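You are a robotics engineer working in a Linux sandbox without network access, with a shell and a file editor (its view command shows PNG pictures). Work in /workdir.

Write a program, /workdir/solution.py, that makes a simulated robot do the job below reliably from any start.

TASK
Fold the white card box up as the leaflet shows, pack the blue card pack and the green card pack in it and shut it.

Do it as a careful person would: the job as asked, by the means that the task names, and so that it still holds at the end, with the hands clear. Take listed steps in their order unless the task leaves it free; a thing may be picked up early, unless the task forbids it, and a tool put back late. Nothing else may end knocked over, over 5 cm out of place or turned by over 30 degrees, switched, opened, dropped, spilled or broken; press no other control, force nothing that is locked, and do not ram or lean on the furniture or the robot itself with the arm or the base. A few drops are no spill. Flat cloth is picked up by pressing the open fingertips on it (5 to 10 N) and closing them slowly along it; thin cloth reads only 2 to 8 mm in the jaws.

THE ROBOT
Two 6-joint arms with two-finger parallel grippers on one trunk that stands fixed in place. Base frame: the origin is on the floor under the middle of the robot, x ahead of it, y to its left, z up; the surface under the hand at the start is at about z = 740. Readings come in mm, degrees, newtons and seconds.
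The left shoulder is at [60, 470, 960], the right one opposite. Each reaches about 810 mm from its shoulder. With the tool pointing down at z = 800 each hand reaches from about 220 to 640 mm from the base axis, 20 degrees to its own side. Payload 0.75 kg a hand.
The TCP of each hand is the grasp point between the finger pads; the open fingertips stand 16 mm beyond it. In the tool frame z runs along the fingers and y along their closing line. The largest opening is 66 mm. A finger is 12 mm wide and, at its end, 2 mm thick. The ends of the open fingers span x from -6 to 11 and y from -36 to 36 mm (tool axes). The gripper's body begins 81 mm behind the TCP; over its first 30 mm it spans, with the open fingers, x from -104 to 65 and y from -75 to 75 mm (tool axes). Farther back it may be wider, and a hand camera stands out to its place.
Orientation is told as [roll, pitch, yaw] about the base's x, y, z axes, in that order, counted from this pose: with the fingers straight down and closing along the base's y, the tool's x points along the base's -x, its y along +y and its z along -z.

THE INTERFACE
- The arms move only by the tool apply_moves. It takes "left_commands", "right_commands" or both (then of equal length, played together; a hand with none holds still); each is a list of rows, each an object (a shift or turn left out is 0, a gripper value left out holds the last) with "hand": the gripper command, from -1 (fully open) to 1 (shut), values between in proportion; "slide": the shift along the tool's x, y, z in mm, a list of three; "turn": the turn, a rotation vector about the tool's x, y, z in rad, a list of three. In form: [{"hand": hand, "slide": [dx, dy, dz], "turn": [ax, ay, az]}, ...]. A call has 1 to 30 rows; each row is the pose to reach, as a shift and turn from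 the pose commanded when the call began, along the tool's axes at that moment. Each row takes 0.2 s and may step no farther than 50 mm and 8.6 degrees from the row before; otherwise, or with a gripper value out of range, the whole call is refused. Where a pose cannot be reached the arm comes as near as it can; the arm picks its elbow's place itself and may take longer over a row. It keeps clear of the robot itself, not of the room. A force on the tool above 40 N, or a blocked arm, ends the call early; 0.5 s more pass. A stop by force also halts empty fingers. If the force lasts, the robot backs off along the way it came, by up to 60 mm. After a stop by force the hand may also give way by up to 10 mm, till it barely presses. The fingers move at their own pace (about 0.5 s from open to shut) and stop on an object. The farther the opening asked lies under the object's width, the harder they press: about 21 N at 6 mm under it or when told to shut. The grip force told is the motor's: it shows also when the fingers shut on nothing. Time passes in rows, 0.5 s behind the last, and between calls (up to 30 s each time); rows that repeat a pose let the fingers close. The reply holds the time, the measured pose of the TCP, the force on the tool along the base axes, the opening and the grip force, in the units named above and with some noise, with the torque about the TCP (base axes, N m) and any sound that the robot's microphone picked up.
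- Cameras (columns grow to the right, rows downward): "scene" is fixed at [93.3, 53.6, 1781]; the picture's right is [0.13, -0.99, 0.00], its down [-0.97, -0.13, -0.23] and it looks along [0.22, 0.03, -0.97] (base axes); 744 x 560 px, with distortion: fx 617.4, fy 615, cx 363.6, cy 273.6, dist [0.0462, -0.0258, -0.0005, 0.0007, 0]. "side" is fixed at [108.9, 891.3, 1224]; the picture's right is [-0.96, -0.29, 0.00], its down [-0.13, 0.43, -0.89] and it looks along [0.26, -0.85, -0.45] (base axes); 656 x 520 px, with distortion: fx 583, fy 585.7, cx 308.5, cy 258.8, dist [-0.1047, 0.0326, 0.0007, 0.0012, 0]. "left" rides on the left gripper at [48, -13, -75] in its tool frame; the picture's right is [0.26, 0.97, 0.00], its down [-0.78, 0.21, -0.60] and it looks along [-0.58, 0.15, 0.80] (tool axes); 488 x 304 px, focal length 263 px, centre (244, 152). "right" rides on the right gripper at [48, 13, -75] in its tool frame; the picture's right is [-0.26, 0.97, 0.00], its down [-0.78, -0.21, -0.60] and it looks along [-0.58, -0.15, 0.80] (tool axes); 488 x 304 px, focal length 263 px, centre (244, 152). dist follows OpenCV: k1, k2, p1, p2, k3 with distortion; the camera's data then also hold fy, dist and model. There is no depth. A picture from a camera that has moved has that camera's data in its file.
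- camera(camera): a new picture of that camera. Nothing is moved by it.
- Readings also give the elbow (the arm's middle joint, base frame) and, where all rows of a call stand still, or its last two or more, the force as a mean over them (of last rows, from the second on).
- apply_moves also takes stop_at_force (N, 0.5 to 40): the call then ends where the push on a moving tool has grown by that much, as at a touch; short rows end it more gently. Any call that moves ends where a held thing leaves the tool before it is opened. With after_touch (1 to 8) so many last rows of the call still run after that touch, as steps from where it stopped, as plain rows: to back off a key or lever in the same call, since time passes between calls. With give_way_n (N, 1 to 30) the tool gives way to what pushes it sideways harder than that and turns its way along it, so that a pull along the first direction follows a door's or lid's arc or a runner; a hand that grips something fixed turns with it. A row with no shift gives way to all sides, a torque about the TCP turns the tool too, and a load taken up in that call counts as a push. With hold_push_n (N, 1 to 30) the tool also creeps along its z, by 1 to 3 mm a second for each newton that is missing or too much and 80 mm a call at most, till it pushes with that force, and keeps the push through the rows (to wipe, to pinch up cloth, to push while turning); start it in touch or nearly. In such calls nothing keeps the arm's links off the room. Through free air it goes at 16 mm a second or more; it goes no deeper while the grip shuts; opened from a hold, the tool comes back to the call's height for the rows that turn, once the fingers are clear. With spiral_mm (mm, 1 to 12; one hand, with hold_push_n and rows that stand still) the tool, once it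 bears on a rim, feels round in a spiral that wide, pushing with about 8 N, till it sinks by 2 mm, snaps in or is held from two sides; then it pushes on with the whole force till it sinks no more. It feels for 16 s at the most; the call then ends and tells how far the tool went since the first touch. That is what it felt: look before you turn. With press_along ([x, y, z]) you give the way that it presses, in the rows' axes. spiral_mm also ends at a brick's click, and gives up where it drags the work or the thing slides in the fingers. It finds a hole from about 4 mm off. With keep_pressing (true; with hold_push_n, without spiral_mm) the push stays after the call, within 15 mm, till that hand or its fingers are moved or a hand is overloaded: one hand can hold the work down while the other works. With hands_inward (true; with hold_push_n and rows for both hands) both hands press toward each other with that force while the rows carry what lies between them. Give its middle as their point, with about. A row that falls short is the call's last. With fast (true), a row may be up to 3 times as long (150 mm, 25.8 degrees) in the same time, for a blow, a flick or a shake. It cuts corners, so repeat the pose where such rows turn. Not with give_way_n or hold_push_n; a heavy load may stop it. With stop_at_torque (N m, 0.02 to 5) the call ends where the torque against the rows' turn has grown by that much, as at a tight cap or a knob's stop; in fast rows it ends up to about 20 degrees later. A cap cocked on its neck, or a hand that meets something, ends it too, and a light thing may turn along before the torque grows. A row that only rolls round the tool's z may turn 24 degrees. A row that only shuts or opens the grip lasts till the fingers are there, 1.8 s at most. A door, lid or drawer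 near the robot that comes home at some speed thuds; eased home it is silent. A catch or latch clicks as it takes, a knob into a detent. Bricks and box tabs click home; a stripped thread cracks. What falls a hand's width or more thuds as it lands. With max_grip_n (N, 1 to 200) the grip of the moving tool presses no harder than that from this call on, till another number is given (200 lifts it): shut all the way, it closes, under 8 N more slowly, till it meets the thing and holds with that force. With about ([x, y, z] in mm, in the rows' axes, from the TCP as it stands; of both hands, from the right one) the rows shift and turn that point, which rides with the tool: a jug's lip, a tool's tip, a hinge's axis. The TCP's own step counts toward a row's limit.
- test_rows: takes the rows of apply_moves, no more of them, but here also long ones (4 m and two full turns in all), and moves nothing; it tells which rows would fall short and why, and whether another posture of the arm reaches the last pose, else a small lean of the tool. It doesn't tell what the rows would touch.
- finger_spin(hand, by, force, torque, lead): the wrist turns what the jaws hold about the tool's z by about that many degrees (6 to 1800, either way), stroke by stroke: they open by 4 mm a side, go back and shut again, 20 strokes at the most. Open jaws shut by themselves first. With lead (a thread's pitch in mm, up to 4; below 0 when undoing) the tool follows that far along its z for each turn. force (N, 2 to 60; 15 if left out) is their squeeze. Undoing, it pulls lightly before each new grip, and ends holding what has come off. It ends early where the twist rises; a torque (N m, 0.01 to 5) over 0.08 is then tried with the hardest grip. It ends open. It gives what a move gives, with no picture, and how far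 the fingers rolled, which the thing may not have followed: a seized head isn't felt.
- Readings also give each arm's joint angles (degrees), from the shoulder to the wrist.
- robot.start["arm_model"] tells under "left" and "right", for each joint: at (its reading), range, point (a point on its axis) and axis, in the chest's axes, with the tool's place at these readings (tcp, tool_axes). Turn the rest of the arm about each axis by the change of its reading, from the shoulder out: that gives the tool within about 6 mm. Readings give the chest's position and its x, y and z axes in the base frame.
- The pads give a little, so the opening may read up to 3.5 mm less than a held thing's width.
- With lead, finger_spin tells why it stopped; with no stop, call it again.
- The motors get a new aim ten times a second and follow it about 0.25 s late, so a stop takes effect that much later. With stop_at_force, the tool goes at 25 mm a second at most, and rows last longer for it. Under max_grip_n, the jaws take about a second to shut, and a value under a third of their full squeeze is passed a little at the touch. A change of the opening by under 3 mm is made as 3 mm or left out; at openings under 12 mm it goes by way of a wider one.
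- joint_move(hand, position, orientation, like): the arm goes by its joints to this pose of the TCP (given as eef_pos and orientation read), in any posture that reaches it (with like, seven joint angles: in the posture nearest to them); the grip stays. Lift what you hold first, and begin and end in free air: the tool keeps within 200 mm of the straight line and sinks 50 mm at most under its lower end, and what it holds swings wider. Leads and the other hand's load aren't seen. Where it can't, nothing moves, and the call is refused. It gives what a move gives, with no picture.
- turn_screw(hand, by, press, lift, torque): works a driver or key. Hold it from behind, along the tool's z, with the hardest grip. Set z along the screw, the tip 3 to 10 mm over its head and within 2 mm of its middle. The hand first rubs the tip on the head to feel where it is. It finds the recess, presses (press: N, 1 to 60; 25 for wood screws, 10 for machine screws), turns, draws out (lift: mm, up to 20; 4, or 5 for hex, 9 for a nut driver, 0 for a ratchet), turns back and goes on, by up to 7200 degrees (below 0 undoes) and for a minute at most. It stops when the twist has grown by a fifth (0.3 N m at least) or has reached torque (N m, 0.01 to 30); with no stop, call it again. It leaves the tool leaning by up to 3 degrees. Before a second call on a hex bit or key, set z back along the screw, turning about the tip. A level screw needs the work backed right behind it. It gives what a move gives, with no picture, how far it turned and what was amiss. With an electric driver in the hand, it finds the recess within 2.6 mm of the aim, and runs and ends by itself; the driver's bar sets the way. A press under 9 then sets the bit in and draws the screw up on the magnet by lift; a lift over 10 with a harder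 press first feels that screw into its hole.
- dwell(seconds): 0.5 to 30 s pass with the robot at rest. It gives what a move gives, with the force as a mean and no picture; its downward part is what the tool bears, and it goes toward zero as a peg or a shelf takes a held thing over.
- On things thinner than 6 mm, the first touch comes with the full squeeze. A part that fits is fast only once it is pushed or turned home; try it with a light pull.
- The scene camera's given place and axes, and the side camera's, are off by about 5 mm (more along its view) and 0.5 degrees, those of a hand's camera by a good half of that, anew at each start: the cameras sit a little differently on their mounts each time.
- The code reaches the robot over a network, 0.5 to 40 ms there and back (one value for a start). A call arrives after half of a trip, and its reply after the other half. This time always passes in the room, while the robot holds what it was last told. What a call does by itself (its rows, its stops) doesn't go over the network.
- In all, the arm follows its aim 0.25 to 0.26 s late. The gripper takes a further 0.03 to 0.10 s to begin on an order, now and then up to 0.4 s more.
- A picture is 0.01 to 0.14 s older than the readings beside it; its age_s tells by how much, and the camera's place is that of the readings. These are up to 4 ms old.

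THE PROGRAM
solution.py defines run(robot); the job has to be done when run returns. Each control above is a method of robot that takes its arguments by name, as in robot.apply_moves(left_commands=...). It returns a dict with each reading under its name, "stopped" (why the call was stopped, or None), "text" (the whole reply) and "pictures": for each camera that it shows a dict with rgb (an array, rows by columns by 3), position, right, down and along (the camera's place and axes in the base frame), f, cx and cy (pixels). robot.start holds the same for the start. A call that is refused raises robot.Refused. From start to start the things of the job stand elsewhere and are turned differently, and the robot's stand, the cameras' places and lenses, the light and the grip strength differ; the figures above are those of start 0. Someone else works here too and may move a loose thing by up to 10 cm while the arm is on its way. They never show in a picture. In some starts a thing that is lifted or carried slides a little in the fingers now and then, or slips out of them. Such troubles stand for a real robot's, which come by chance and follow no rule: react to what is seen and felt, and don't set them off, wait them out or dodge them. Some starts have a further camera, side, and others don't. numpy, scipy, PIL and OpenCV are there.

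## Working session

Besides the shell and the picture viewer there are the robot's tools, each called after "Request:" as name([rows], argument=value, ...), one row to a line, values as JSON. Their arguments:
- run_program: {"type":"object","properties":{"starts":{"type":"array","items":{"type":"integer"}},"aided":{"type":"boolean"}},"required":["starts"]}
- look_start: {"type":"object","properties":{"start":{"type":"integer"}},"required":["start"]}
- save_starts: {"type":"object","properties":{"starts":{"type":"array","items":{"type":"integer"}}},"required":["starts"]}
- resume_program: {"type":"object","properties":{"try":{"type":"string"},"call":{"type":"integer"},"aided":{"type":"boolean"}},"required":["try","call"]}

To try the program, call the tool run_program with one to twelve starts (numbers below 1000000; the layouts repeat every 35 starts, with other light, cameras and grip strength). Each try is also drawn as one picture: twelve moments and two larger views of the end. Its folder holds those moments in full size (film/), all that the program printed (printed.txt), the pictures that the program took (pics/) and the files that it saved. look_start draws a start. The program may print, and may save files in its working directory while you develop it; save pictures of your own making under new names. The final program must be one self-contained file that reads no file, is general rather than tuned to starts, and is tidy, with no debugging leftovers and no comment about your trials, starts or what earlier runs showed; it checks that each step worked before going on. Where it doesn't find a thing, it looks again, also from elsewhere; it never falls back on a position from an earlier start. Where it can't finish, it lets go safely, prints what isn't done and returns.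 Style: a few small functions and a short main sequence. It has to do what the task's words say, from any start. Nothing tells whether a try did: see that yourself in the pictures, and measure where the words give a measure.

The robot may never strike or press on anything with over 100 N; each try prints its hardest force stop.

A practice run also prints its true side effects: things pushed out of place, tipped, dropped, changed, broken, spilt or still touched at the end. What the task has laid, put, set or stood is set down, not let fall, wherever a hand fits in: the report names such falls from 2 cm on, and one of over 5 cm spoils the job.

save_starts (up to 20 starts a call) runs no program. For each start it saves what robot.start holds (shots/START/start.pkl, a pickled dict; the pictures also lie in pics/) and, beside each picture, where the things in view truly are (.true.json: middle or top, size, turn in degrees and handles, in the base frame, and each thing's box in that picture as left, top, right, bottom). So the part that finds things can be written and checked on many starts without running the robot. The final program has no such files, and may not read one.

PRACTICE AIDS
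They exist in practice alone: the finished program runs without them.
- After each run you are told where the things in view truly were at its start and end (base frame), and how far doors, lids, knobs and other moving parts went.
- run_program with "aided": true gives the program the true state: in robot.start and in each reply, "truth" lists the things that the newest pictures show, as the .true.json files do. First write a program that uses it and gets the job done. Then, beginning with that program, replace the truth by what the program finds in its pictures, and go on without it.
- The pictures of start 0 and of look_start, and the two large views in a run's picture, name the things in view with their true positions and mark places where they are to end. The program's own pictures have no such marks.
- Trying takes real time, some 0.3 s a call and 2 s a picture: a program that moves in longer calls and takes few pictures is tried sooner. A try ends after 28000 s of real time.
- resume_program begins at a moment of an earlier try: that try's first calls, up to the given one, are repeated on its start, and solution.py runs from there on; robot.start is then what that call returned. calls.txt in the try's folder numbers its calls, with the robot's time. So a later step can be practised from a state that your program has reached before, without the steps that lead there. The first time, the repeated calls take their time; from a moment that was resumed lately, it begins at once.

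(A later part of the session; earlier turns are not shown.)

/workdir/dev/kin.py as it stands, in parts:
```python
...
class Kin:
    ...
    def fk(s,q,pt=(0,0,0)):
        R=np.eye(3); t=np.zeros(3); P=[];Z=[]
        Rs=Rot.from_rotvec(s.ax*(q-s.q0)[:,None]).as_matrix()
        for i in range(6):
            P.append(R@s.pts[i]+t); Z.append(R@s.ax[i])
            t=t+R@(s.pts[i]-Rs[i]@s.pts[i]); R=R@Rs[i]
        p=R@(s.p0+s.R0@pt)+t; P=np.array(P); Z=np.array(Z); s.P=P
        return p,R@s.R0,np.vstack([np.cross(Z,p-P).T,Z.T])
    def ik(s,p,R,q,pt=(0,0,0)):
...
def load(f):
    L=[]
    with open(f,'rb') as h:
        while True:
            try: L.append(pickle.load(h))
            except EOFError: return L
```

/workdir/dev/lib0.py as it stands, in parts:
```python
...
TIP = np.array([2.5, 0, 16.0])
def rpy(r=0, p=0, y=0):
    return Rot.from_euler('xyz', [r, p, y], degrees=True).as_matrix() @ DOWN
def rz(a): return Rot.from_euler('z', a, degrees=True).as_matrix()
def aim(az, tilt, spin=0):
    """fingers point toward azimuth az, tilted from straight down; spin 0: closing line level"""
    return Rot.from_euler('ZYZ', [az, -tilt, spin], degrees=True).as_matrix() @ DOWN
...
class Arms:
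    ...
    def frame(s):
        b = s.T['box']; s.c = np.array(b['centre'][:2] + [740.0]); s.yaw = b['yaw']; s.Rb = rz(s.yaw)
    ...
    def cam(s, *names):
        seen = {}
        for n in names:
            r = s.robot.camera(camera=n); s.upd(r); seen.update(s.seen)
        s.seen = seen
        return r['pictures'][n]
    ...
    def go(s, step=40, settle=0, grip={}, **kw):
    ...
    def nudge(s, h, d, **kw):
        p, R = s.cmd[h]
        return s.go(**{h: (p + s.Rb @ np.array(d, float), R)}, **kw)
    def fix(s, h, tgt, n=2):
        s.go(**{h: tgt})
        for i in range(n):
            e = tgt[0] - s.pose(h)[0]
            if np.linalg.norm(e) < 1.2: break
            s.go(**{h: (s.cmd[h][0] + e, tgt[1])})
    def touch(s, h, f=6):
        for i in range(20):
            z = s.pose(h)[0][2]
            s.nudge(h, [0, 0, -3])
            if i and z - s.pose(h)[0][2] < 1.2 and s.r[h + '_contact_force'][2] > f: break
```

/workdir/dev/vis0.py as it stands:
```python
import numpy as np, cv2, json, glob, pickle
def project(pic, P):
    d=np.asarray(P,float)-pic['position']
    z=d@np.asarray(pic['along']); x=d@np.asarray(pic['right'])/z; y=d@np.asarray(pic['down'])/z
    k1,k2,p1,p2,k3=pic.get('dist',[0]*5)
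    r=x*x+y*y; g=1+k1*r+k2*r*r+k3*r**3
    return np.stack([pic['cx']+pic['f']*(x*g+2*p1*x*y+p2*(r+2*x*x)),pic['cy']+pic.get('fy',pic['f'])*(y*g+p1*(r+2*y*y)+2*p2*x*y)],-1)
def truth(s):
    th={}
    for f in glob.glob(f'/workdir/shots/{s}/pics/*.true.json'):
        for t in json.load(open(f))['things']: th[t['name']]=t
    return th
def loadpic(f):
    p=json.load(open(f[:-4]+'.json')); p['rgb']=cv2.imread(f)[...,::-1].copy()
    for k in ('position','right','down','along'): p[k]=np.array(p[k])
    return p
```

View /workdir/tmp/m.png

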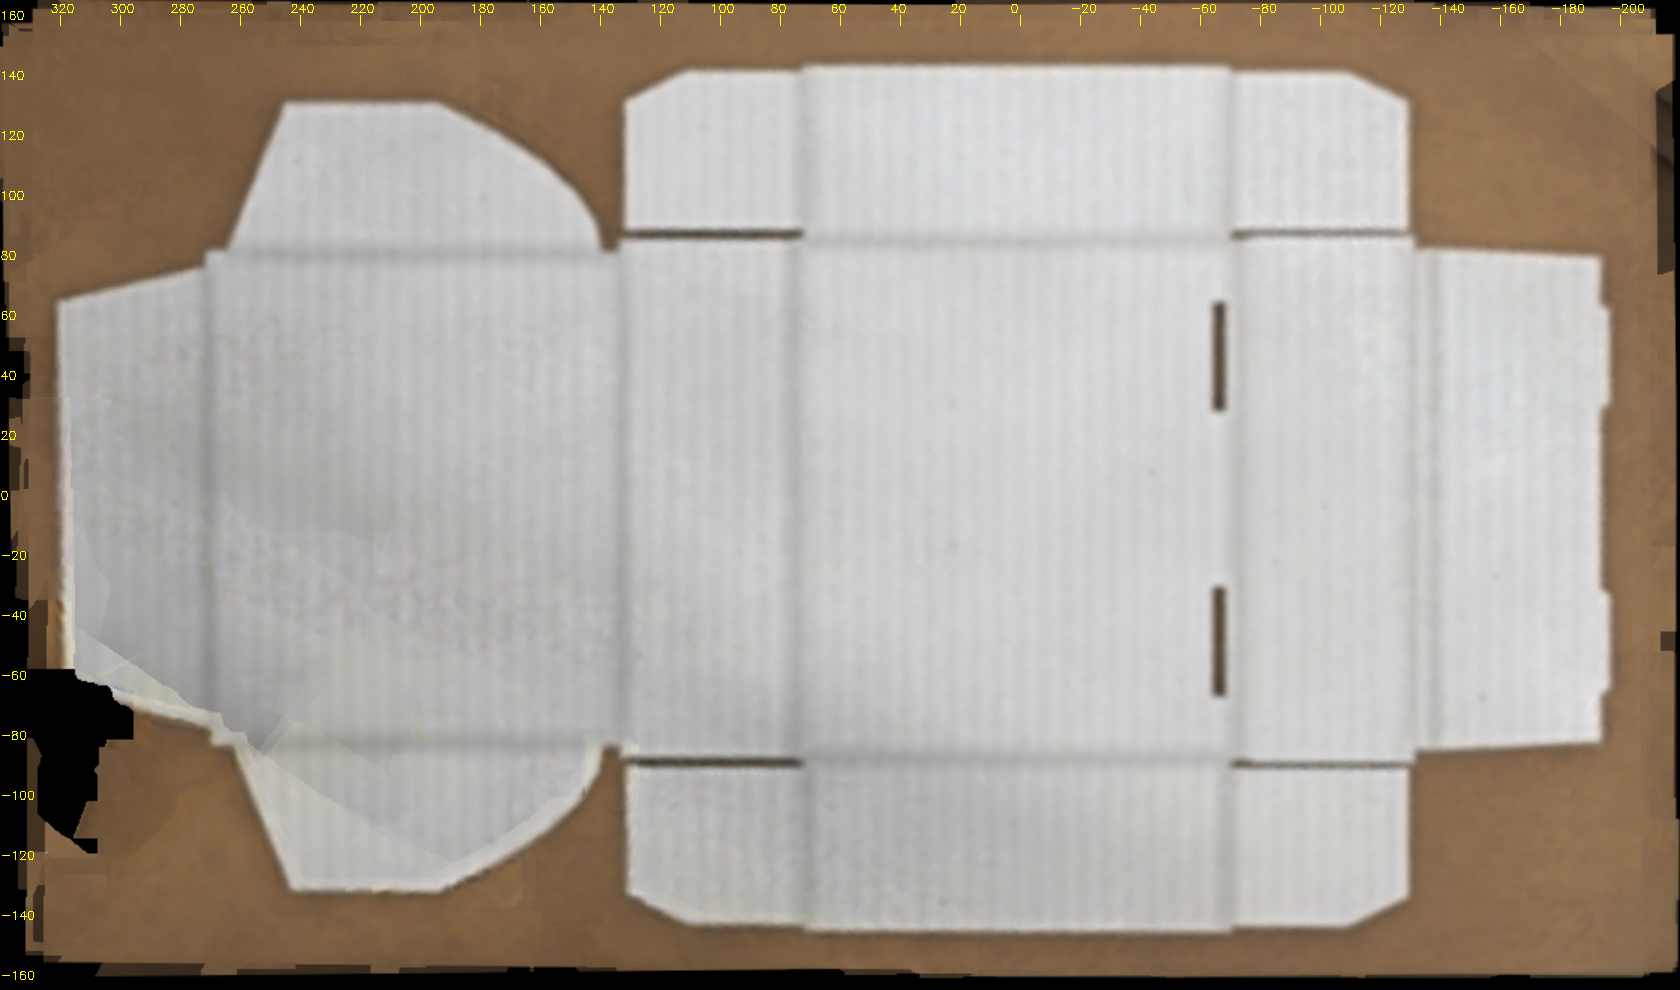

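```bash
cd /workdir; cat dev/lib0.py > solution.py; cat >> solution.py <<'E'
def run(robot):
    A = Arms(robot); A.frame(); B = A.B
    rng = np.random.default_rng(1)
    park = {'left': ([330, 480, 1000], rpy(0, 0, -45)), 'right': ([330, -420, 1000], rpy(0, 0, 45))}
    A.go(**park); A.cam('scene')
    out = []
    for h, s in (('right', 1), ('left', -1)):
        for i in range(16):
            tilt = rng.uniform(-25, 35)
            p = [rng.uniform(320, 400), A.c[1] * 0.5 - s * rng.uniform(30, 190), rng.uniform(790, 900)]
            A.go(**{h: (p, aim(s * rng.uniform(45, 110), tilt, rng.uniform(-90, 90)))}, settle=3)
            r = {k: v for k, v in A.r.items()}
            out.append((h, r, A.cam(h)))
        # load test on the card
        T = (np.array([A.c[0] + 20, A.c[1] - s * 100, 760.]), aim(s * 60, 10))
        A.fix(h, T); A.touch(h, 6)
        for d in ([0, 0, -4], [0, 0, -4], [0, 0, -4], [0, 0, 0], [0, 0, 0], [0, 0, 4], [0, 0, 4], [0, 0, 4], [0, 0, 4], [0, 0, 4], [0, 0, 4]):
            A.nudge(h, d, settle=3)
        A.nudge(h, [0, 0, 100])
        A.go(**{h: park[h]})
    pickle.dump((out, A.T, robot.start['arm_model']), open('id.pkl', 'wb'))
E
```

```text
(no output)
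```

Request:
run_program(starts=[14,32,33], aided=true)

```text
start 14: the program ran to its end; ended at 143 s after 110 calls; force stops 0; side effects: none; picture: runs/006_start14/film.png
truly, at the start (base frame, mm): white card box middle [373.0, 50.0, 741.0], turned 4.0 degrees; blue card pack middle [443.0, -226.0, 748.0], turned -169.0 degrees; white card box inside top [373.0, 52.0, 743.0], turned 4.0 degrees; green card pack middle [346.0, 436.0, 748.0], turned 82.0 degrees; white card box wall top middle [382.0, -85.0, 741.0], turned to -0.0 degrees (shut 90.0, open 0.0); white card box front wall middle [380.0, -53.0, 741.0], turned to -0.0 degrees (shut 90.0, open 0.0); white card box inner wall middle [384.0, -117.0, 741.0], turned to -0.0 degrees (shut 90.0, open 0.0); white card box left front ear middle [265.0, -57.0, 741.0], turned to -0.0 degrees (shut 90.0, open 0.0); white card box right lid wing middle [463.0, 261.0, 741.0], turned to 0.0 degrees (shut 90.0, open 0.0); white card box left side middle [258.0, 43.0, 741.0], turned to -0.0 degrees (shut 90.0, open 0.0); white card box lid middle [360.0, 251.0, 741.0], turned to -0.0 degrees (shut 90.0, open 0.0); white card box right front ear middle [495.0, -42.0, 741.0], turned to -0.0 degrees (shut 90.0, open 0.0); white card box lid flap middle [354.0, 344.0, 741.0], turned to 0.0 degrees (shut 90.0, open 0.0); white card box back wall middle [366.0, 153.0, 741.0], turned to -0.0 degrees (shut 90.0, open 0.0); white card box right back ear middle [482.0, 158.0, 741.0], turned to 0.0 degrees (shut 90.0, open 0.0); white card box right side middle [489.0, 58.0, 741.0], turned to -0.0 degrees (shut 90.0, open 0.0)
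truly, at the end (base frame, mm): white card box middle [376.0, 50.0, 742.0], turned 5.0 degrees; blue card pack middle [443.0, -226.0, 748.0], turned -169.0 degrees; white card box inside top [376.0, 51.0, 743.0], turned 5.0 degrees; green card pack middle [346.0, 436.0, 748.0], turned 82.0 degrees; white card box lid flap middle [353.0, 343.0, 741.0], turned to 0.0 degrees (shut 90.0, open 0.0); white card box lid middle [360.0, 250.0, 741.0], turned to 0.0 degrees (shut 90.0, open 0.0); white card box left lid wing middle [256.0, 246.0, 742.0], turned to 0.0 degrees (shut 90.0, open 0.0); white card box right lid wing middle [463.0, 262.0, 742.0], turned to 0.0 degrees (shut 90.0, open 0.0); white card box inner wall middle [389.0, -117.0, 742.0], turned to 0.0 degrees (shut 90.0, open 0.0); corner carton middle [660.0, -455.0, 762.0], turned -94.0 degrees; wax tin middle [660.0, -350.0, 767.0], turned -79.0 degrees; white card box back wall middle [368.0, 153.0, 742.0], turned to 0.0 degrees (shut 90.0, open 0.0); white card box wall top middle [387.0, -85.0, 742.0], turned to 0.0 degrees (shut 90.0, open 0.0); white card box left back ear middle [253.0, 140.0, 742.0], turned to 0.0 degrees (shut 90.0, open 0.0); white card box right back ear middle [483.0, 159.0, 742.0], turned to 0.0 degrees (shut 90.0, open 0.0); staple carton middle [660.0, -240.0, 762.0], turned -103.0 degrees
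truly, parts that move: white card box wall top turns from 90 (shut) to 0 (open) degrees: -0 at the start, -0 to -0 on the way, 0 at the end; white card box front wall turns from 90 (shut) to 0 (open) degrees: -0 at the start, -0 to -0 on the way, -0 at the end; white card box inner wall turns from 90 (shut) to 0 (open) degrees: -0 at the start, -0 to -0 on the way, 0 at the end; white card box left front ear turns from 90 (shut) to 0 (open) degrees: -0 at the start, -0 to -0 on the way, 0 at the end; white card box right lid wing turns from 90 (shut) to 0 (open) degrees: 0 at the start, 0 to 0 on the way, 0 at the end; white card box left side turns from 90 (shut) to 0 (open) degrees: -0 at the start, -0 to -0 on the way, 0 at the end; white card box lid turns from 90 (shut) to 0 (open) degrees: -0 at the start, -0 to 0.3 on the way, 0 at the end; white card box right front ear turns from 90 (shut) to 0 (open) degrees: -0 at the start, -0 to -0 on the way, 0 at the end

start 32: the program ran to its end; ended at 144 s after 111 calls; force stops 0; side effects: none; picture: runs/006_start32/film.png
truly, at the start (base frame, mm): white card box middle [345.0, 41.0, 741.0], turned 2.0 degrees; blue card pack middle [427.0, -232.0, 748.0], turned -13.0 degrees; white card box inside top [345.0, 43.0, 743.0], turned 2.0 degrees; green card pack middle [368.0, 496.0, 748.0], turned 152.0 degrees; white card box left front ear middle [234.0, -63.0, 741.0], turned to -0.0 degrees (shut 90.0, open 0.0); white card box left side middle [230.0, 37.0, 741.0], turned to -0.0 degrees (shut 90.0, open 0.0); white card box front wall middle [349.0, -62.0, 741.0], turned to -0.0 degrees (shut 90.0, open 0.0); white card box wall top middle [351.0, -95.0, 741.0], turned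 to -0.0 degrees (shut 90.0, open 0.0); white card box right lid wing middle [442.0, 249.0, 741.0], turned to 0.0 degrees (shut 90.0, open 0.0); white card box inner wall middle [352.0, -126.0, 741.0], turned to -0.0 degrees (shut 90.0, open 0.0); white card box lid middle [338.0, 242.0, 741.0], turned to -0.0 degrees (shut 90.0, open 0.0); white card box lid flap middle [334.0, 335.0, 741.0], turned to 0.0 degrees (shut 90.0, open 0.0); white card box left back ear middle [226.0, 137.0, 741.0], turned to 0.0 degrees (shut 90.0, open 0.0); white card box back wall middle [342.0, 144.0, 741.0], turned to -0.0 degrees (shut 90.0, open 0.0); white card box right back ear middle [457.0, 145.0, 741.0], turned to 0.0 degrees (shut 90.0, open 0.0); white card box right front ear middle [465.0, -55.0, 741.0], turned to -0.0 degrees (shut 90.0, open 0.0)
truly, at the end (base frame, mm): white card box middle [349.0, 41.0, 742.0], turned 2.0 degrees; blue card pack middle [427.0, -232.0, 748.0], turned -13.0 degrees; white card box inside top [349.0, 43.0, 743.0], turned 2.0 degrees; green card pack middle [368.0, 496.0, 748.0], turned 152.0 degrees; white card box lid flap middle [337.0, 336.0, 741.0], turned to -0.0 degrees (shut 90.0, open 0.0); white card box lid middle [341.0, 242.0, 741.0], turned to 0.0 degrees (shut 90.0, open 0.0); white card box left lid wing middle [237.0, 242.0, 742.0], turned to 0.0 degrees (shut 90.0, open 0.0); white card box right lid wing middle [444.0, 250.0, 742.0], turned to 0.0 degrees (shut 90.0, open 0.0); white card box inner wall middle [356.0, -126.0, 742.0], turned to -0.0 degrees (shut 90.0, open 0.0); wax tin middle [660.0, -350.0, 767.0], turned -79.0 degrees; corner carton middle [660.0, -455.0, 762.0], turned -94.0 degrees; white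 card box wall top middle [355.0, -94.0, 742.0], turned to 0.2 degrees (shut 90.0, open 0.0); white card box back wall middle [345.0, 145.0, 742.0], turned to -0.0 degrees (shut 90.0, open 0.0); white card box left back ear middle [229.0, 137.0, 742.0], turned to 0.0 degrees (shut 90.0, open 0.0); white card box front wall middle [353.0, -62.0, 742.0], turned to -0.0 degrees (shut 90.0, open 0.0); white card box right back ear middle [460.0, 146.0, 742.0], turned to 0.0 degrees (shut 90.0, open 0.0)
truly, parts that move: white card box left front ear turns from 90 (shut) to 0 (open) degrees: -0 at the start, -0 to -0 on the way, 0 at the end; white card box left side turns from 90 (shut) to 0 (open) degrees: -0 at the start, -0 to -0 on the way, 0 at the end; white card box front wall turns from 90 (shut) to 0 (open) degrees: -0 at the start, -0 to -0 on the way, -0 at the end; white card box wall top turns from 90 (shut) to 0 (open) degrees: -0 at the start, -0 to 0.2 on the way, 0.2 at the end; white card box right lid wing turns from 90 (shut) to 0 (open) degrees: 0 at the start, 0 to 0 on the way, 0 at the end; white card box inner wall turns from 90 (shut) to 0 (open) degrees: -0 at the start, -0 to -0 on the way, -0 at the end; white card box lid turns from 90 (shut) to 0 (open) degrees: -0 at the start, -0 to 0.2 on the way, 0 at the end; white card box lid flap turns from 90 (shut) to 0 (open) degrees: 0 at the start, 0 to 0 on the way, -0 at the end

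start 33: the program ran to its end; ended at 144 s after 110 calls; force stops 0; side effects: none; picture: runs/006_start33/film.png
truly, at the start (base frame, mm): white card box middle [396.0, 67.0, 741.0], turned 10.0 degrees; blue card pack middle [338.0, -229.0, 748.0], turned -69.0 degrees; white card box inside top [396.0, 68.0, 743.0], turned 10.0 degrees; green card pack middle [316.0, 559.0, 748.0], turned -130.0 degrees; white card box left side middle [282.0, 47.0, 741.0], turned to -0.0 degrees (shut 90.0, open 0.0); white card box left front ear middle [300.0, -52.0, 741.0], turned to -0.0 degrees (shut 90.0, open 0.0); white card box front wall middle [414.0, -35.0, 741.0], turned to -0.0 degrees (shut 90.0, open 0.0); white card box wall top middle [420.0, -67.0, 741.0], turned to -0.0 degrees (shut 90.0, open 0.0); white card box left back ear middle [265.0, 145.0, 741.0], turned to 0.0 degrees (shut 90.0, open 0.0); white card box inner wall middle [425.0, -98.0, 741.0], turned to -0.0 degrees (shut 90.0, open 0.0); white card box lid middle [361.0, 265.0, 741.0], turned to -0.0 degrees (shut 90.0, open 0.0); white card box right lid wing middle [462.0, 286.0, 741.0], turned to 0.0 degrees (shut 90.0, open 0.0); white card box back wall middle [378.0, 168.0, 741.0], turned to -0.0 degrees (shut 90.0, open 0.0); white card box lid flap middle [344.0, 357.0, 741.0], turned to 0.0 degrees (shut 90.0, open 0.0); white card box right back ear middle [492.0, 186.0, 741.0], turned to 0.0 degrees (shut 90.0, open 0.0); white card box left lid wing middle [258.0, 250.0, 741.0], turned to 0.0 degrees (shut 90.0, open 0.0)
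truly, at the end (base frame, mm): white card box middle [398.0, 66.0, 742.0], turned 11.0 degrees; blue card pack middle [338.0, -229.0, 748.0], turned -69.0 degrees; white card box inside top [398.0, 68.0, 743.0], turned 11.0 degrees; green card pack middle [316.0, 559.0, 748.0], turned -130.0 degrees; white card box lid flap middle [344.0, 355.0, 741.0], turned to 0.0 degrees (shut 90.0, open 0.0); white card box lid middle [361.0, 264.0, 741.0], turned to 0.0 degrees (shut 90.0, open 0.0); white card box right lid wing middle [462.0, 286.0, 742.0], turned to 0.0 degrees (shut 90.0, open 0.0); white card box left lid wing middle [258.0, 248.0, 742.0], turned to 0.0 degrees (shut 90.0, open 0.0); white card box back wall middle [379.0, 167.0, 741.0], turned to -0.0 degrees (shut 90.0, open 0.0); white card box right back ear middle [493.0, 186.0, 742.0], turned to 0.0 degrees (shut 90.0, open 0.0); white card box left back ear middle [266.0, 143.0, 742.0], turned to 0.0 degrees (shut 90.0, open 0.0); white card box inner wall middle [429.0, -99.0, 742.0], turned to 0.0 degrees (shut 90.0, open 0.0)
truly, parts that move: white card box left side turns from 90 (shut) to 0 (open) degrees: -0 at the start, -0 to -0 on the way, 0 at the end; white card box left front ear turns from 90 (shut) to 0 (open) degrees: -0 at the start, -0 to -0 on the way, 0 at the end; white card box front wall turns from 90 (shut) to 0 (open) degrees: -0 at the start, -0 to -0 on the way, -0 at the end; white card box wall top turns from 90 (shut) to 0 (open) degrees: -0 at the start, -0 to -0 on the way, 0 at the end; white card box left back ear turns from 90 (shut) to 0 (open) degrees: 0 at the start, 0 to 0 on the way, 0 at the end; white card box inner wall turns from 90 (shut) to 0 (open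) degrees: -0 at the start, -0 to -0 on the way, 0 at the end; white card box lid turns from 90 (shut) to 0 (open) degrees: -0 at the start, -0 to 0.1 on the way, 0 at the end; white card box right lid wing turns from 90 (shut) to 0 (open) degrees: 0 at the start, 0 to 0 on the way, 0 at the end
```

```bash
cd /workdir; python3 - <<'E'
import sys; sys.path.insert(0,'dev')
from kin import *; from lib0 import *
np.set_printoptions(precision=2)
st=pickle.load(open('shots/14/start.pkl','rb'))
h='right'
K=Kin(st['arm_model'][h]); last=None
for i,(r,c) in enumerate(load('runs/006_start14/cmds.pkl')[:38]):
    q=np.radians(r[h+'_joint angles'])[K.idx]
    p,R,J=K.fk(q)
    qc=K.ik(c[h][0],c[h][1],q,TIP)
    F=np.array(r.get(h+'_mean force',r[h+'_contact_force']))
    print(i,np.degrees(q).round().astype(int),np.degrees(q-qc),J.T@np.r_[F/1000,r[h+'_moment']],(p+R@TIP-c[h][0]).round(1),F.round(1))
print([k for k in r if 'right' in k])
E
```

```text
0 [ 11 -14 113   0  81 -34] [ 0.5   0.93 -1.22  0.12  0.76  0.34] [ 0.14 -0.1  -1.04  0.11 -0.71 -0.  ] [2.8 3.5 1.8] [2.9 1.1 0.6]
1 [52 41 57  2 78  0] [-0.15  0.27 -0.59  0.18  1.24 -0.19] [0.17 0.53 1.28 0.09 0.88 0.04] [-0.8 -2.3  0.3] [-3.2 -3.6 -0.7]
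2 [ 44  30 104  32  36 -81] [ 0.06  0.92 -0.57 -1.23  1.1   1.25] [-0.34  0.3  -0.88  0.04 -0.53 -0.01] [-2.6 -2.4 -6.3] [ 2.9  2.3 -1.7]
3 [52 46 57  0 83 15] [-0.08 -0.02 -0.25  0.22  1.12 -0.58] [-0.07  0.4   1.29  0.02  0.94  0.  ] [-1.9 -2.2  1.9] [-3.2 -4.3  0. ]
4 [  53   36   82   -5   76 -108] [-0.15  1.25 -0.73  0.2   1.33 -0.17] [ 0.04  0.04 -1.29  0.   -0.94  0.  ] [-1.7 -3.3 -5.8] [ 3.   4.  -1.3]
5 [  49   23  112   16   15 -106] [ 0.03  0.89 -1.02 -1.09  2.03  0.84] [ 0.13  0.38 -0.84  0.01 -0.36 -0.03] [-2.1 -0.3 -5.9] [ 2.2  3.  -1.6]
6 [  52   21   94    4   61 -109] [-0.2  -0.26 -0.16  0.14  1.22 -0.08] [ 0.08 -0.    0.87  0.05  0.54  0.02] [-1.2 -3.1  2.5] [-2.1 -2.5  0.2]
7 [ 57  55  53 -11  93 -92] [-0.04  0.13 -0.24  0.12  0.89 -0.39] [-0.13  0.24  0.93  0.01  0.76 -0.03] [-1.4 -1.9  0.8] [-2.2 -3.4  0.7]
8 [ 47  19 105   7  49 -81] [ 0.09  0.94 -0.98 -0.22  1.7  -0.15] [-0.    0.17 -0.87  0.   -0.55 -0.02] [-1.7 -0.9 -3.2] [ 2.2  2.5 -1. ]
9 [ 49  43  58  -2  96 -64] [-0.07  0.05 -0.41  0.42  1.09 -0.66] [ 0.03  0.25  1.1   0.06  0.83 -0.02] [-2.2 -0.9  2.3] [-3.2 -3.6 -0. ]
10 [ 56  26  86 -10  79 -39] [-0.06  1.23 -0.9   0.43  1.25 -0.87] [ 0.21  0.05 -1.11  0.04 -0.77 -0.  ] [-1.6 -0.6 -4.7] [ 2.3  3.7 -0.6]
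11 [57 28 84 -6 75 -2] [-0.02 -0.35  0.09 -0.03  1.28 -0.69] [-0.05  0.2   1.06 -0.04  0.76 -0.  ] [-2.2 -4.2  3. ] [-1.9 -2.8  0.3]
12 [48 34 70 -2 89 -4] [-0.11  0.39 -0.86 -0.06  1.22 -0.38] [-0.12  0.28  1.09 -0.04  0.69  0.04] [ 0.4 -1.3  1.6] [-2.7 -3.2 -0.4]
13 [  43   26  110   42   31 -156] [ 0.08 -0.71 -0.25 -1.43  0.94  1.48] [ 0.27 -0.55 -0.2   0.04  0.04 -0.03] [-0.8  0.3  5.5] [-0.8  0.   1.2]
14 [ 39  28  99  30  44 -25] [ 0.03 -0.54  0.16 -0.58  0.93  0.27] [ 0.24  0.19  1.01 -0.09  0.54  0.  ] [-2.8 -2.   2.9] [-2.5 -1.9  0.3]
15 [ 47  18 121  27  22 -14] [ 0.01  0.81 -0.91 -0.49  1.64  0.32] [-0.05  0.52 -0.52  0.07 -0.26  0.04] [-2.2  0.7 -3.4] [ 1.9  2.1 -1.9]
16 [ 55  29 101   4  34   4] [ 0.2  -0.58  0.19 -0.19  1.03 -0.02] [ 0.07  0.07  0.84  0.01  0.48 -0.02] [-3.2 -2.   2.9] [-1.6 -2.2  0.7]
17 [ 51  43  80   2  48 -10] [ 0.09 -0.65  0.83  0.28  0.64  0.04] [0.02 0.54 1.29 0.06 0.7  0.05] [-4.8 -3.2  1.6] [-2.5 -3.   0.2]
18 [ 51  44  78   2  49 -11] [ 0.18 -0.51  0.5   0.27  0.72 -0.08] [ 0.25 -0.17  1.04  0.09  0.75  0.03] [-4.6 -1.6  1.9] [-3.2 -3.2  1.7]
19 [ 51  44  78   2  49 -11] [ 0.26 -0.16  0.08  0.24  0.89  0.01] [ 0.01  0.23  1.2  -0.01  0.74  0.02] [-4.6 -0.5  0.6] [-2.7 -3.3  0.9]
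20 [ 51  44  78   2  49 -11] [ 0.06 -0.29  0.06  0.23  1.24 -0.07] [-0.12  0.1   0.71 -0.05  0.53  0.  ] [-3.5 -2.2  1.8] [-1.3 -2.   0.8]
21 [ 51  45  78   2  48 -11] [ 0.06 -0.33  0.05  0.22  1.39 -0.05] [-0.3   0.41  1.14 -0.06  0.74  0.02] [-3.7 -2.5  2.1] [-1.7 -3.   0.6]
22 [ 51  45  78   2  48 -11] [ 0.06 -0.26  0.04  0.21  1.43 -0.04] [-0.36 -0.09  0.98 -0.08  0.79 -0.01] [-3.9 -2.8  1.5] [-1.8 -3.4  1.7]
23 [ 51  45  78   2  48 -11] [ 0.06 -0.4   0.04  0.2   1.47 -0.12] [0.38 0.16 1.01 0.12 0.73 0.02] [-3.6 -2.5  2.8] [-2.7 -2.2  1.1]
24 [ 51  46  78   2  48 -11] [ 0.06 -0.64 -0.06  0.18  1.61 -0.3 ] [-0.35 -1.68  0.56 -0.05  1.01 -0.04] [-2.9 -1.7  5.4] [-2.7 -4.6  5.3]
25 [ 51  46  78   2  48 -11] [ 0.06 -0.88 -0.05  0.17  1.74 -0.38] [ 0.09 -3.81 -0.05  0.14  1.33 -0.07] [-2.7 -1.4  7.6] [-4.3 -5.5 10.1]
26 [ 51  46  78   2  47 -11] [ 0.06 -1.35 -0.23  0.25  1.78 -0.56] [ 0.13 -5.99 -0.65  0.22  1.65 -0.15] [-1.1  0.9 12.8] [-5.4 -7.1 15. ]
27 [ 51  46  78   2  47 -12] [ 0.06 -1.72 -0.2   0.24  1.72 -0.73] [-0.12 -8.49 -1.45  0.27  1.89 -0.15] [-0.1  2.  16.2] [-6.2 -8.9 20.4]
28 [ 51  46  78   2  46 -12] [ 0.06 -2.19 -0.15  0.22  1.85 -0.81] [-0.05 -9.58 -1.74  0.32  2.06 -0.17] [ 0.6  2.8 20.4] [-6.9 -9.7 22.9]
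29 [ 51  46  78   2  46 -12] [ 0.06 -2.19 -0.15  0.22  1.85 -0.81] [-0.15 -9.5  -1.76  0.32  2.04 -0.18] [ 0.6  2.8 20.4] [-6.5 -9.6 22.7]
30 [ 51  46  78   3  46 -12] [ 0.06 -2.19 -0.15  0.32  1.85 -0.81] [-0.   -9.44 -1.76  0.37  1.99 -0.16] [ 0.4  3.  20.4] [-6.7 -9.4 22.4]
31 [ 51  46  78   2  46 -12] [ 0.06 -1.62 -0.3   0.24  1.52 -0.83] [ 0.07 -7.86 -1.36  0.3   1.64 -0.16] [ 0.6  2.8 15.8] [-6.1 -8.3 18.7]
32 [ 51  46  78   3  46 -12] [ 0.06 -1.15 -0.43  0.35  1.08 -0.86] [ 0.23 -7.25 -2.55  0.36  0.55 -0.09] [ 0.8  3.5 12.4] [-3.  -3.6 15.3]
33 [ 51  46  78   2  46 -11] [ 0.06 -0.68 -0.35  0.27  0.74 -0.38] [-0.04 -5.75 -2.67  0.26 -0.08 -0.04] [0.3 2.5 7.8] [-0.6 -1.2 11.2]
34 [ 51  46  78   2  47 -10] [ 0.06 -0.23 -0.46  0.29  0.6   0.39] [-0.05 -3.65 -2.33  0.23 -0.58  0.1 ] [-0.   2.2  4.1] [0.8 1.2 6.1]
35 [ 51  46  78   2  47 -10] [ 0.06  0.23 -0.46  0.3   0.54  0.37] [-0.19 -3.14 -2.3   0.25 -0.7   0.12] [-1.   1.1 -0.1] [1.7 1.8 4.8]
36 [ 51  46  78   2  48 -10] [ 0.06  0.57 -0.45  0.32  0.69  0.35] [ 0.21 -1.64 -1.65  0.24 -0.72  0.08] [-2.2 -0.3 -3.5] [1.4 2.6 1.8]
37 [ 51  38  74   2  61 -10] [-0.14  1.73 -0.3   0.36  0.99 -0.32] [-0.39  0.65  0.32 -0.11 -0.07  0.01] [ -3.4  -4.3 -15.1] [ 0.6 -0.4 -1.4]
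['right_eef_pos', 'right_orientation', 'right_contact_force', 'right_moment', 'right_width', 'right_gripper_force', 'right_joint angles', 'right_elbow', "right joints allow a turn about the tool's z of"]
```

```bash
cd /workdir; cat > dev/flatfit.py <<'E'
import sys; sys.path.insert(0,'dev')
from vis0 import *; from kin import *; from lib0 import rz, rpy, TIP
from scipy.ndimage import map_coordinates
from scipy.optimize import least_squares
HALF=[(0,-194.3),(29.5,-194.3),(33,-197.3),(62.5,-197.3),(66,-194.3),(81,-194.3),(83.4,-138.9),(83.4,-132.1),(87.7,-132.1),(89.5,-130),(131.5,-130),(142.3,-110),(142.3,-70.6),(144.4,-70.6),(144.4,70.6),(142.3,70.6),(142.3,110),(131.5,130),(89.5,130),(86.4,132.1),(82,132.1),(82,139),(91,140.5),(100,146),(110,156.5),(121.5,173.5),(131,192.5),(131,243),(82,262.5),(82,270.1),(76.5,270.1),(65,319.3),(0,319.3)]
def pts():
    P=[];N=[];K=[]
    for a,b in zip(HALF,HALF[1:]):
        a=np.array(a);b=np.array(b);L=np.linalg.norm(b-a)
        if L<8: continue
        d=(b-a)/L
        for t in np.arange(3,L-2,4): P.append(a+d*t);N.append([d[1],-d[0]]);K.append(0)
    for x in np.arange(32,64,3): P.append([x,-67]);N.append([0,1]);K.append(1)
    for y in np.arange(76,128,3): P+=[[88.6,-y],[88,y]];N+=[[1,0]]*2;K+=[1,1]
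    P=np.array(P);N=np.array(N,float)
    P=np.r_[P,P*[-1,1]];N=np.r_[N,N*[-1,1]]
    return np.c_[P,np.full(len(P),2.7)],np.c_[N,np.zeros(len(N))],np.array(K*2)
P0,N0,K0=pts()
def moved(pic,x):
    p=dict(pic); R=Rot.from_rotvec(x[3:]/200).as_matrix()
    p['position']=pic['position']+x[:3]
    for k in ('right','down','along'): p[k]=R@pic[k]
    return p
def fit(pic,c,yaw,draw=None):
    P=P0@rz(yaw).T+c; N=N0@rz(yaw).T
    b=cv2.GaussianBlur(pic['rgb'][...,2].astype(np.float32),(0,0),0.8); b/=np.percentile(b,92)
    red=cv2.GaussianBlur(pic['rgb'][...,0].astype(np.float32),(0,0),1); red/=np.percentile(red,92)
    dark=cv2.dilate(cv2.morphologyEx((red<0.33).astype(np.uint8),cv2.MORPH_OPEN,np.ones((9,9))),np.ones((7,7)))
    x=np.zeros(6)
    for rng in (30,20,12,8,5,3,3):
        p=moved(pic,x); uv=project(p,P); T=np.c_[-N[:,1],N[:,0],N[:,2]]
        t=project(p,P+T)-uv; n=np.c_[t[:,1],-t[:,0]]; n/=np.linalg.norm(n,axis=1)[:,None]; sc=((project(p,P+N)-uv)*n).sum(1); n*=np.sign(sc)[:,None]
        ok=((P-p['position'])@p['along']>20)&(uv>4).all(1)&(uv<np.array(b.shape[::-1])-5).all(1)
        s=np.arange(-rng,rng+.1,0.25)
        def S(o,im=b):
            q=uv[:,None]+n[:,None]*(s[None]+o)[...,None]-0.5; return map_coordinates(im,[q[...,1],q[...,0]],order=1,mode='nearest')
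        w=(np.abs(sc)*2.5+1.5)[:,None]
        g=np.where(K0[:,None]==0,S(-1)-S(1),(S(-w)+S(w))/2-(S(0)+S(w/3)+S(-w/3))/3-np.abs(S(-w)-S(w)))*(S(0,dark)==0)
        j=g.argmax(1); ok&=g.max(1)>0.12
        tg=uv+n*s[j][:,None]
        f=lambda x: np.r_[((project(moved(pic,x),P[ok])-tg[ok])*n[ok]).sum(1),x*0.05]
        r=least_squares(f,x,loss='cauchy',f_scale=rng/6); x=r.x
    res=r.fun[:-6]; cov=np.linalg.inv(r.jac.T@r.jac)
    im=pic['rgb'][...,::-1].copy()
    for u in project(moved(pic,x),P[ok]): cv2.circle(im,tuple((u-.5).round().astype(int)),1,(0,0,255),-1)
    return x,(np.abs(res)<1).sum(),ok.sum(),np.median(np.abs(res)),np.sqrt(np.diag(cov)),im
if __name__=='__main__':
    np.set_printoptions(precision=1,suppress=True,linewidth=200)
    ALL={}
    for s in (14,32,33):
        out,T,am=pickle.load(open(f'runs/006_start{s}/id.pkl','rb')); ims=[]; ALL[s]=[]
        for h,r,pic in out:
            th={t['name']:t for t in r['truth']}
            if 'white card box' in th: b=th['white card box']
            x,n,m,e,sd,im=fit(pic,np.array(b['centre'][:2]+[740.]),b['yaw']); ims.append(im)
            R=rpy(*r[h+'_orientation']); tip=np.array(r[h+'_eef_pos'])+R@TIP
            d=x[:3]+np.cross(x[3:]/200,tip-pic['position'])
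            K=Kin(am[h]); q=np.radians(r[h+'_joint angles'])[K.idx]; J=K.fk(q,TIP)[2]
            dq=np.degrees(np.linalg.solve(J,np.r_[d,x[3:]/200]))
            ALL[s].append((h,r,q,d,x[3:]/200,n,sd))
            if s==14 or (s==32 and len(ims)%2): print(s,h[0],np.degrees(q).round().astype(int),'tip',d,'rot(tool)',R.T@np.degrees(x[3:]/200),'dq',dq,n,m,'%.2f %.1f'%(e,sd.max()))
        if s==14: cv2.imwrite('tmp/m.png',np.vstack([np.hstack(ims[i:i+4]) for i in (0,4,16)]))
    pickle.dump(ALL,open('tmp/idall.pkl','wb'))
E
python3 dev/flatfit.py
```

```text
14 r [52 41 57  2 78  0] tip [  5.9   6.2 -12.7] rot(tool) [ 3.8  0.1 -0.2] dq [ 1.4  2.7 -2.6 -4.  -0.1  2.1] 168 169 0.24 2.2
14 r [ 44  30 104  32  36 -81] tip [ -3.7   6.2 -13.1] rot(tool) [ 0.3  2.8 -2.1] dq [ 2.2  2.  -1.4 -4.6 -1.2  3.3] 266 272 0.25 0.4
14 r [52 46 57  0 83 15] tip [  6.9   2.3 -13. ] rot(tool) [ 3.7 -1.1  0.2] dq [ 1.1  2.2 -1.6 -3.8 -0.7  1.7] 131 131 0.23 1.6
14 r [  53   36   82   -5   76 -108] tip [  1.3  -1.  -12. ] rot(tool) [-1.   3.8  0. ] dq [ 1.5  1.   1.  -3.8 -2.1  2.6] 84 85 0.03 2.9
14 r [  49   23  112   16   15 -106] tip [ -4.6  10.8 -10.1] rot(tool) [-0.5  1.  -3. ] dq [ 2.2  2.1 -1.3 -7.7 -1.   6.3] 255 258 0.25 0.8
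14 r [  52   21   94    4   61 -109] tip [  0.    3.5 -12.6] rot(tool) [-1.5  3.5 -1.3] dq [ 2.2  1.7 -0.1 -4.5 -1.3  3. ] 112 112 0.16 1.7
14 r [ 57  55  53 -11  93 -92] tip [  2.4  -0.5 -10.2] rot(tool) [0.3 4.5 1.1] dq [ 1.5  0.6  1.4 -4.  -2.1  2.6] 87 88 0.17 2.0
14 r [ 47  19 105   7  49 -81] tip [  0.    5.1 -12.1] rot(tool) [ 0.4  3.2 -1.8] dq [ 2.2  1.9 -0.6 -4.5 -1.5  3.2] 311 312 0.24 0.5
14 r [ 49  43  58  -2  96 -64] tip [  1.8   2.5 -12.7] rot(tool) [2.  3.9 1.1] dq [ 1.8  1.3  0.2 -3.9 -1.6  2.4] 183 186 0.25 1.1
14 r [ 56  26  86 -10  79 -39] tip [  6.    3.3 -11.1] rot(tool) [ 3.3  2.4 -0. ] dq [ 1.5  1.8 -0.2 -3.9 -1.6  2.4] 146 146 0.23 1.2
14 r [57 28 84 -6 75 -2] tip [  8.4   2.9 -11.3] rot(tool) [ 3.7 -0.1 -0.4] dq [ 1.   1.9 -0.7 -3.7 -1.4  1.6] 198 199 0.23 0.8
14 r [48 34 70 -2 89 -4] tip [  7.3   1.4 -12.8] rot(tool) [3.8 0.1 0.5] dq [ 1.1  1.8 -0.5 -3.6 -1.4  1.7] 179 184 0.24 1.8
14 r [  43   26  110   42   31 -156] tip [ -6.8   4.5 -13. ] rot(tool) [-2.5  1.2 -2.3] dq [ 2.3  1.5 -0.6 -4.7 -1.8  3.4] 125 125 0.23 0.8
14 r [ 39  28  99  30  44 -25] tip [ -0.3   5.  -13.5] rot(tool) [ 2.6  1.3 -1.7] dq [ 1.8  2.  -1.4 -4.1 -1.1  2.7] 170 172 0.24 1.3
14 r [ 47  18 121  27  22 -14] tip [  2.1   5.9 -10.6] rot(tool) [ 1.4  0.4 -2.7] dq [ 1.2  2.4 -1.6 -3.7 -1.   1.7] 182 186 0.25 1.3
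14 r [ 55  29 101   4  34   4] tip [  3.3   6.4 -10.7] rot(tool) [ 2.1 -0.1 -2.4] dq [ 1.2  2.3 -1.7 -4.2 -0.6  2.2] 183 184 0.24 0.4
14 l [ 54  39  66 -10  91 -45] tip [-2.8  8.6  5. ] rot(tool) [ 3.1 -0.4 -0.2] dq [-1.3 -0.5  0.1  2.1  2.2 -1.1] 185 198 0.29 1.0
14 l [  33   16  119   38   33 -132] tip [2.6 8.3 2.4] rot(tool) [ 0.6 -1.9 -2.1] dq [-2.4  0.  -0.4  1.8  3.  -1.5] 171 173 0.24 1.4
14 l [ 50  21 122  60   8 -22] tip [-1.8  3.6  3.1] rot(tool) [ 1.1  1.3 -2.6] dq [-1.2 -0.8  0.5  4.   2.4 -2.4] 114 116 0.20 1.6
14 l [ 48  20 107  16  43 -60] tip [-2.4 10.1  2.7] rot(tool) [ 2.2 -0.6 -1.9] dq [-1.8 -0.9  1.   2.8  1.9 -1.8] 148 149 0.23 1.4
14 l [ 40  22 103   8  48 -63] tip [-2.7  8.3  2.6] rot(tool) [ 2.4 -0.7 -1.8] dq [-1.6 -0.4  0.1  2.6  2.4 -1.5] 211 222 0.26 0.6
14 l [55 44 68 -3 88  3] tip [-5.4  6.6  6.4] rot(tool) [ 2.8  1.5 -0.4] dq [-1.1 -1.1  1.1  2.5  1.4 -0.7] 72 73 0.01 1.0
14 l [ 29  13 116  43  41 -10] tip [-0.6  0.6  3. ] rot(tool) [ 2.4  1.  -1.6] dq [-1.4  0.2  0.   3.5  2.  -2.3] 119 120 0.23 2.1
14 l [ 53  25  95   2  44 -74] tip [ 0.3 12.7  1. ] rot(tool) [ 2.2 -1.  -1.9] dq [-1.8 -0.8  0.8  3.   1.9 -2. ] 161 162 0.22 1.5
14 l [ 48  27  84   3  65 -96] tip [ 0.6 11.5  2.7] rot(tool) [ 1.4 -2.2 -1.3] dq [-2.  -0.6  0.4  2.4  1.9 -1.7] 188 201 0.24 1.1
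14 l [ 50  11 115   4  22  36] tip [-1.6  7.5  0.3] rot(tool) [ 0.2  2.1 -2.4] dq [-1.5 -0.7  0.3  5.7  2.  -4.1] 118 129 0.24 1.7
14 l [54 39 64 -4 92 69] tip [-0.6  1.   2.8] rot(tool) [-0.5  3.4 -0.4] dq [-1.2  1.1 -2.3  2.7  2.8 -0.8] 140 146 0.24 1.8
14 l [ 44  24 102   8  45  47] tip [-2.  -0.4  3.3] rot(tool) [-0.1  2.3 -2.6] dq [-0.7  0.3 -1.3  2.3  2.8  0.4] 87 97 0.26 2.8
14 l [ 45  34  83  -9  74 -60] tip [-2.6  9.1  3.9] rot(tool) [ 3.  -1.2 -0.6] dq [-1.6 -0.4 -0.1  2.3  2.2 -1.7] 103 121 0.25 1.0
14 l [ 55  38  72  -2  73 -91] tip [ 0.7 11.9  3.4] rot(tool) [ 1.4 -2.2 -1.2] dq [-1.7 -1.   1.1  2.2  1.3 -1.2] 139 141 0.24 0.9
14 l [ 53  18 100  -3  45 -26] tip [-2.3 12.4 -0.3] rot(tool) [ 2.6  0.7 -1.9] dq [-1.8 -1.   1.1  3.6  1.5 -2.4] 141 145 0.03 2.1
14 l [ 28  12 121  48  45 -80] tip [-0.4  3.8  5.3] rot(tool) [ 2.  -1.2 -1.8] dq [-1.8 -0.1 -0.1  1.6  2.9 -0.7] 171 178 0.25 1.2
32 r [52 40 59  2 77  0] tip [-1.4 14.5  0.1] rot(tool) [-1.8 -3.1  0.2] dq [ 0.3 -0.3  0.7  1.8 -3.5  0.1] 154 154 0.25 3.3
32 r [52 45 59  0 82 15] tip [-3.3 13.9 -3.7] rot(tool) [-2.5 -2.7  0.2] dq [ 0.5 -0.7  1.7  1.8 -4.3  0.5] 117 119 0.23 1.9
32 r [  48   22  114   17   14 -108] tip [-0.8  8.8  5.4] rot(tool) [4.  1.3 1.3] dq [ 1.7 -0.7  1.7 -1.9 -5.5  4.5] 240 243 0.24 0.9
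32 r [ 57  53  56 -11  92 -92] tip [-10.4  12.3  -8.7] rot(tool) [ 3.9 -1.9 -0.3] dq [ 0.8 -2.   4.3  2.4 -6.   0.9] 96 97 0.23 1.2
32 r [ 48  42  59  -2  96 -64] tip [-7.6 14.2 -7.2] rot(tool) [ 2.6 -3.4 -0.4] dq [ 0.9 -1.9  4.   2.1 -5.9  0.7] 208 211 0.25 0.9
32 r [56 27 85 -6 75 -2] tip [-5.4 15.5 -4.6] rot(tool) [-1.7 -3.5  0.1] dq [ 0.7 -0.3  0.9  1.9 -4.   0.4] 210 211 0.25 1.1
32 r [  42   26  110   42   31 -157] tip [2.5 4.1 1.2] rot(tool) [2.4 3.5 0.9] dq [ 1.2 -1.1  2.4  3.1 -5.7 -1.1] 261 270 0.25 0.8
32 r [ 46  17 122  27  22 -15] tip [4.7 7.3 3.8] rot(tool) [ 0.6 -3.8  1.1] dq [ 1.1 -0.6  1.1  0.7 -4.6  1.4] 125 125 0.19 2.3
32 l [ 54  41  64 -10  92 -45] tip [-6.6 -4.7  1.1] rot(tool) [ 0.4 -2.7 -2. ] dq [-0.  -1.5  1.9  2.2 -2.   2.1] 180 182 0.25 0.8
32 l [ 50  22 121  59   8 -21] tip [-1.5  0.4  4.5] rot(tool) [ 0.1 -1.9 -3.8] dq [ 0.8 -1.1  1.5  6.8 -2.4 -2.4] 96 97 0.05 2.1
32 l [ 40  22 103   8  48 -62] tip [-2.  -3.6  4. ] rot(tool) [-0.8 -2.1 -3.1] dq [-0.1 -1.2  1.4  2.1 -1.9  1.5] 205 207 0.24 0.7
32 l [ 30  13 115  42  41  -9] tip [-0.8 -1.1  4. ] rot(tool) [ 1.3 -2.4 -2.8] dq [ 0.1 -1.5  2.3  3.1 -2.7  0.3] 129 130 0.25 1.7
32 l [ 48  28  83   3  65 -95] tip [-2.7 -4.2  4. ] rot(tool) [-1.9 -1.7 -2.7] dq [-0.2 -1.2  1.3  2.  -1.8  1.6] 191 204 0.23 1.1
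32 l [54 40 63 -4 92 69] tip [-6.9 -7.3  0.9] rot(tool) [ 2.5  1.4 -2.1] dq [ 0.2 -1.3  1.7  2.2 -2.2  2.3] 145 145 0.24 1.4
32 l [ 46  34  82  -9  74 -59] tip [-4.6 -4.9  0.3] rot(tool) [-0.3 -2.8 -2.4] dq [-0.2 -1.2  1.5  2.2 -2.1  1.7] 124 131 0.27 0.9
32 l [ 54  19  98  -4  45 -26] tip [-5.6 -3.   4.8] rot(tool) [ 0.4 -2.2 -3.3] dq [ 0.1 -1.5  1.7  1.8 -2.   2.1] 156 156 0.02 2.1
```

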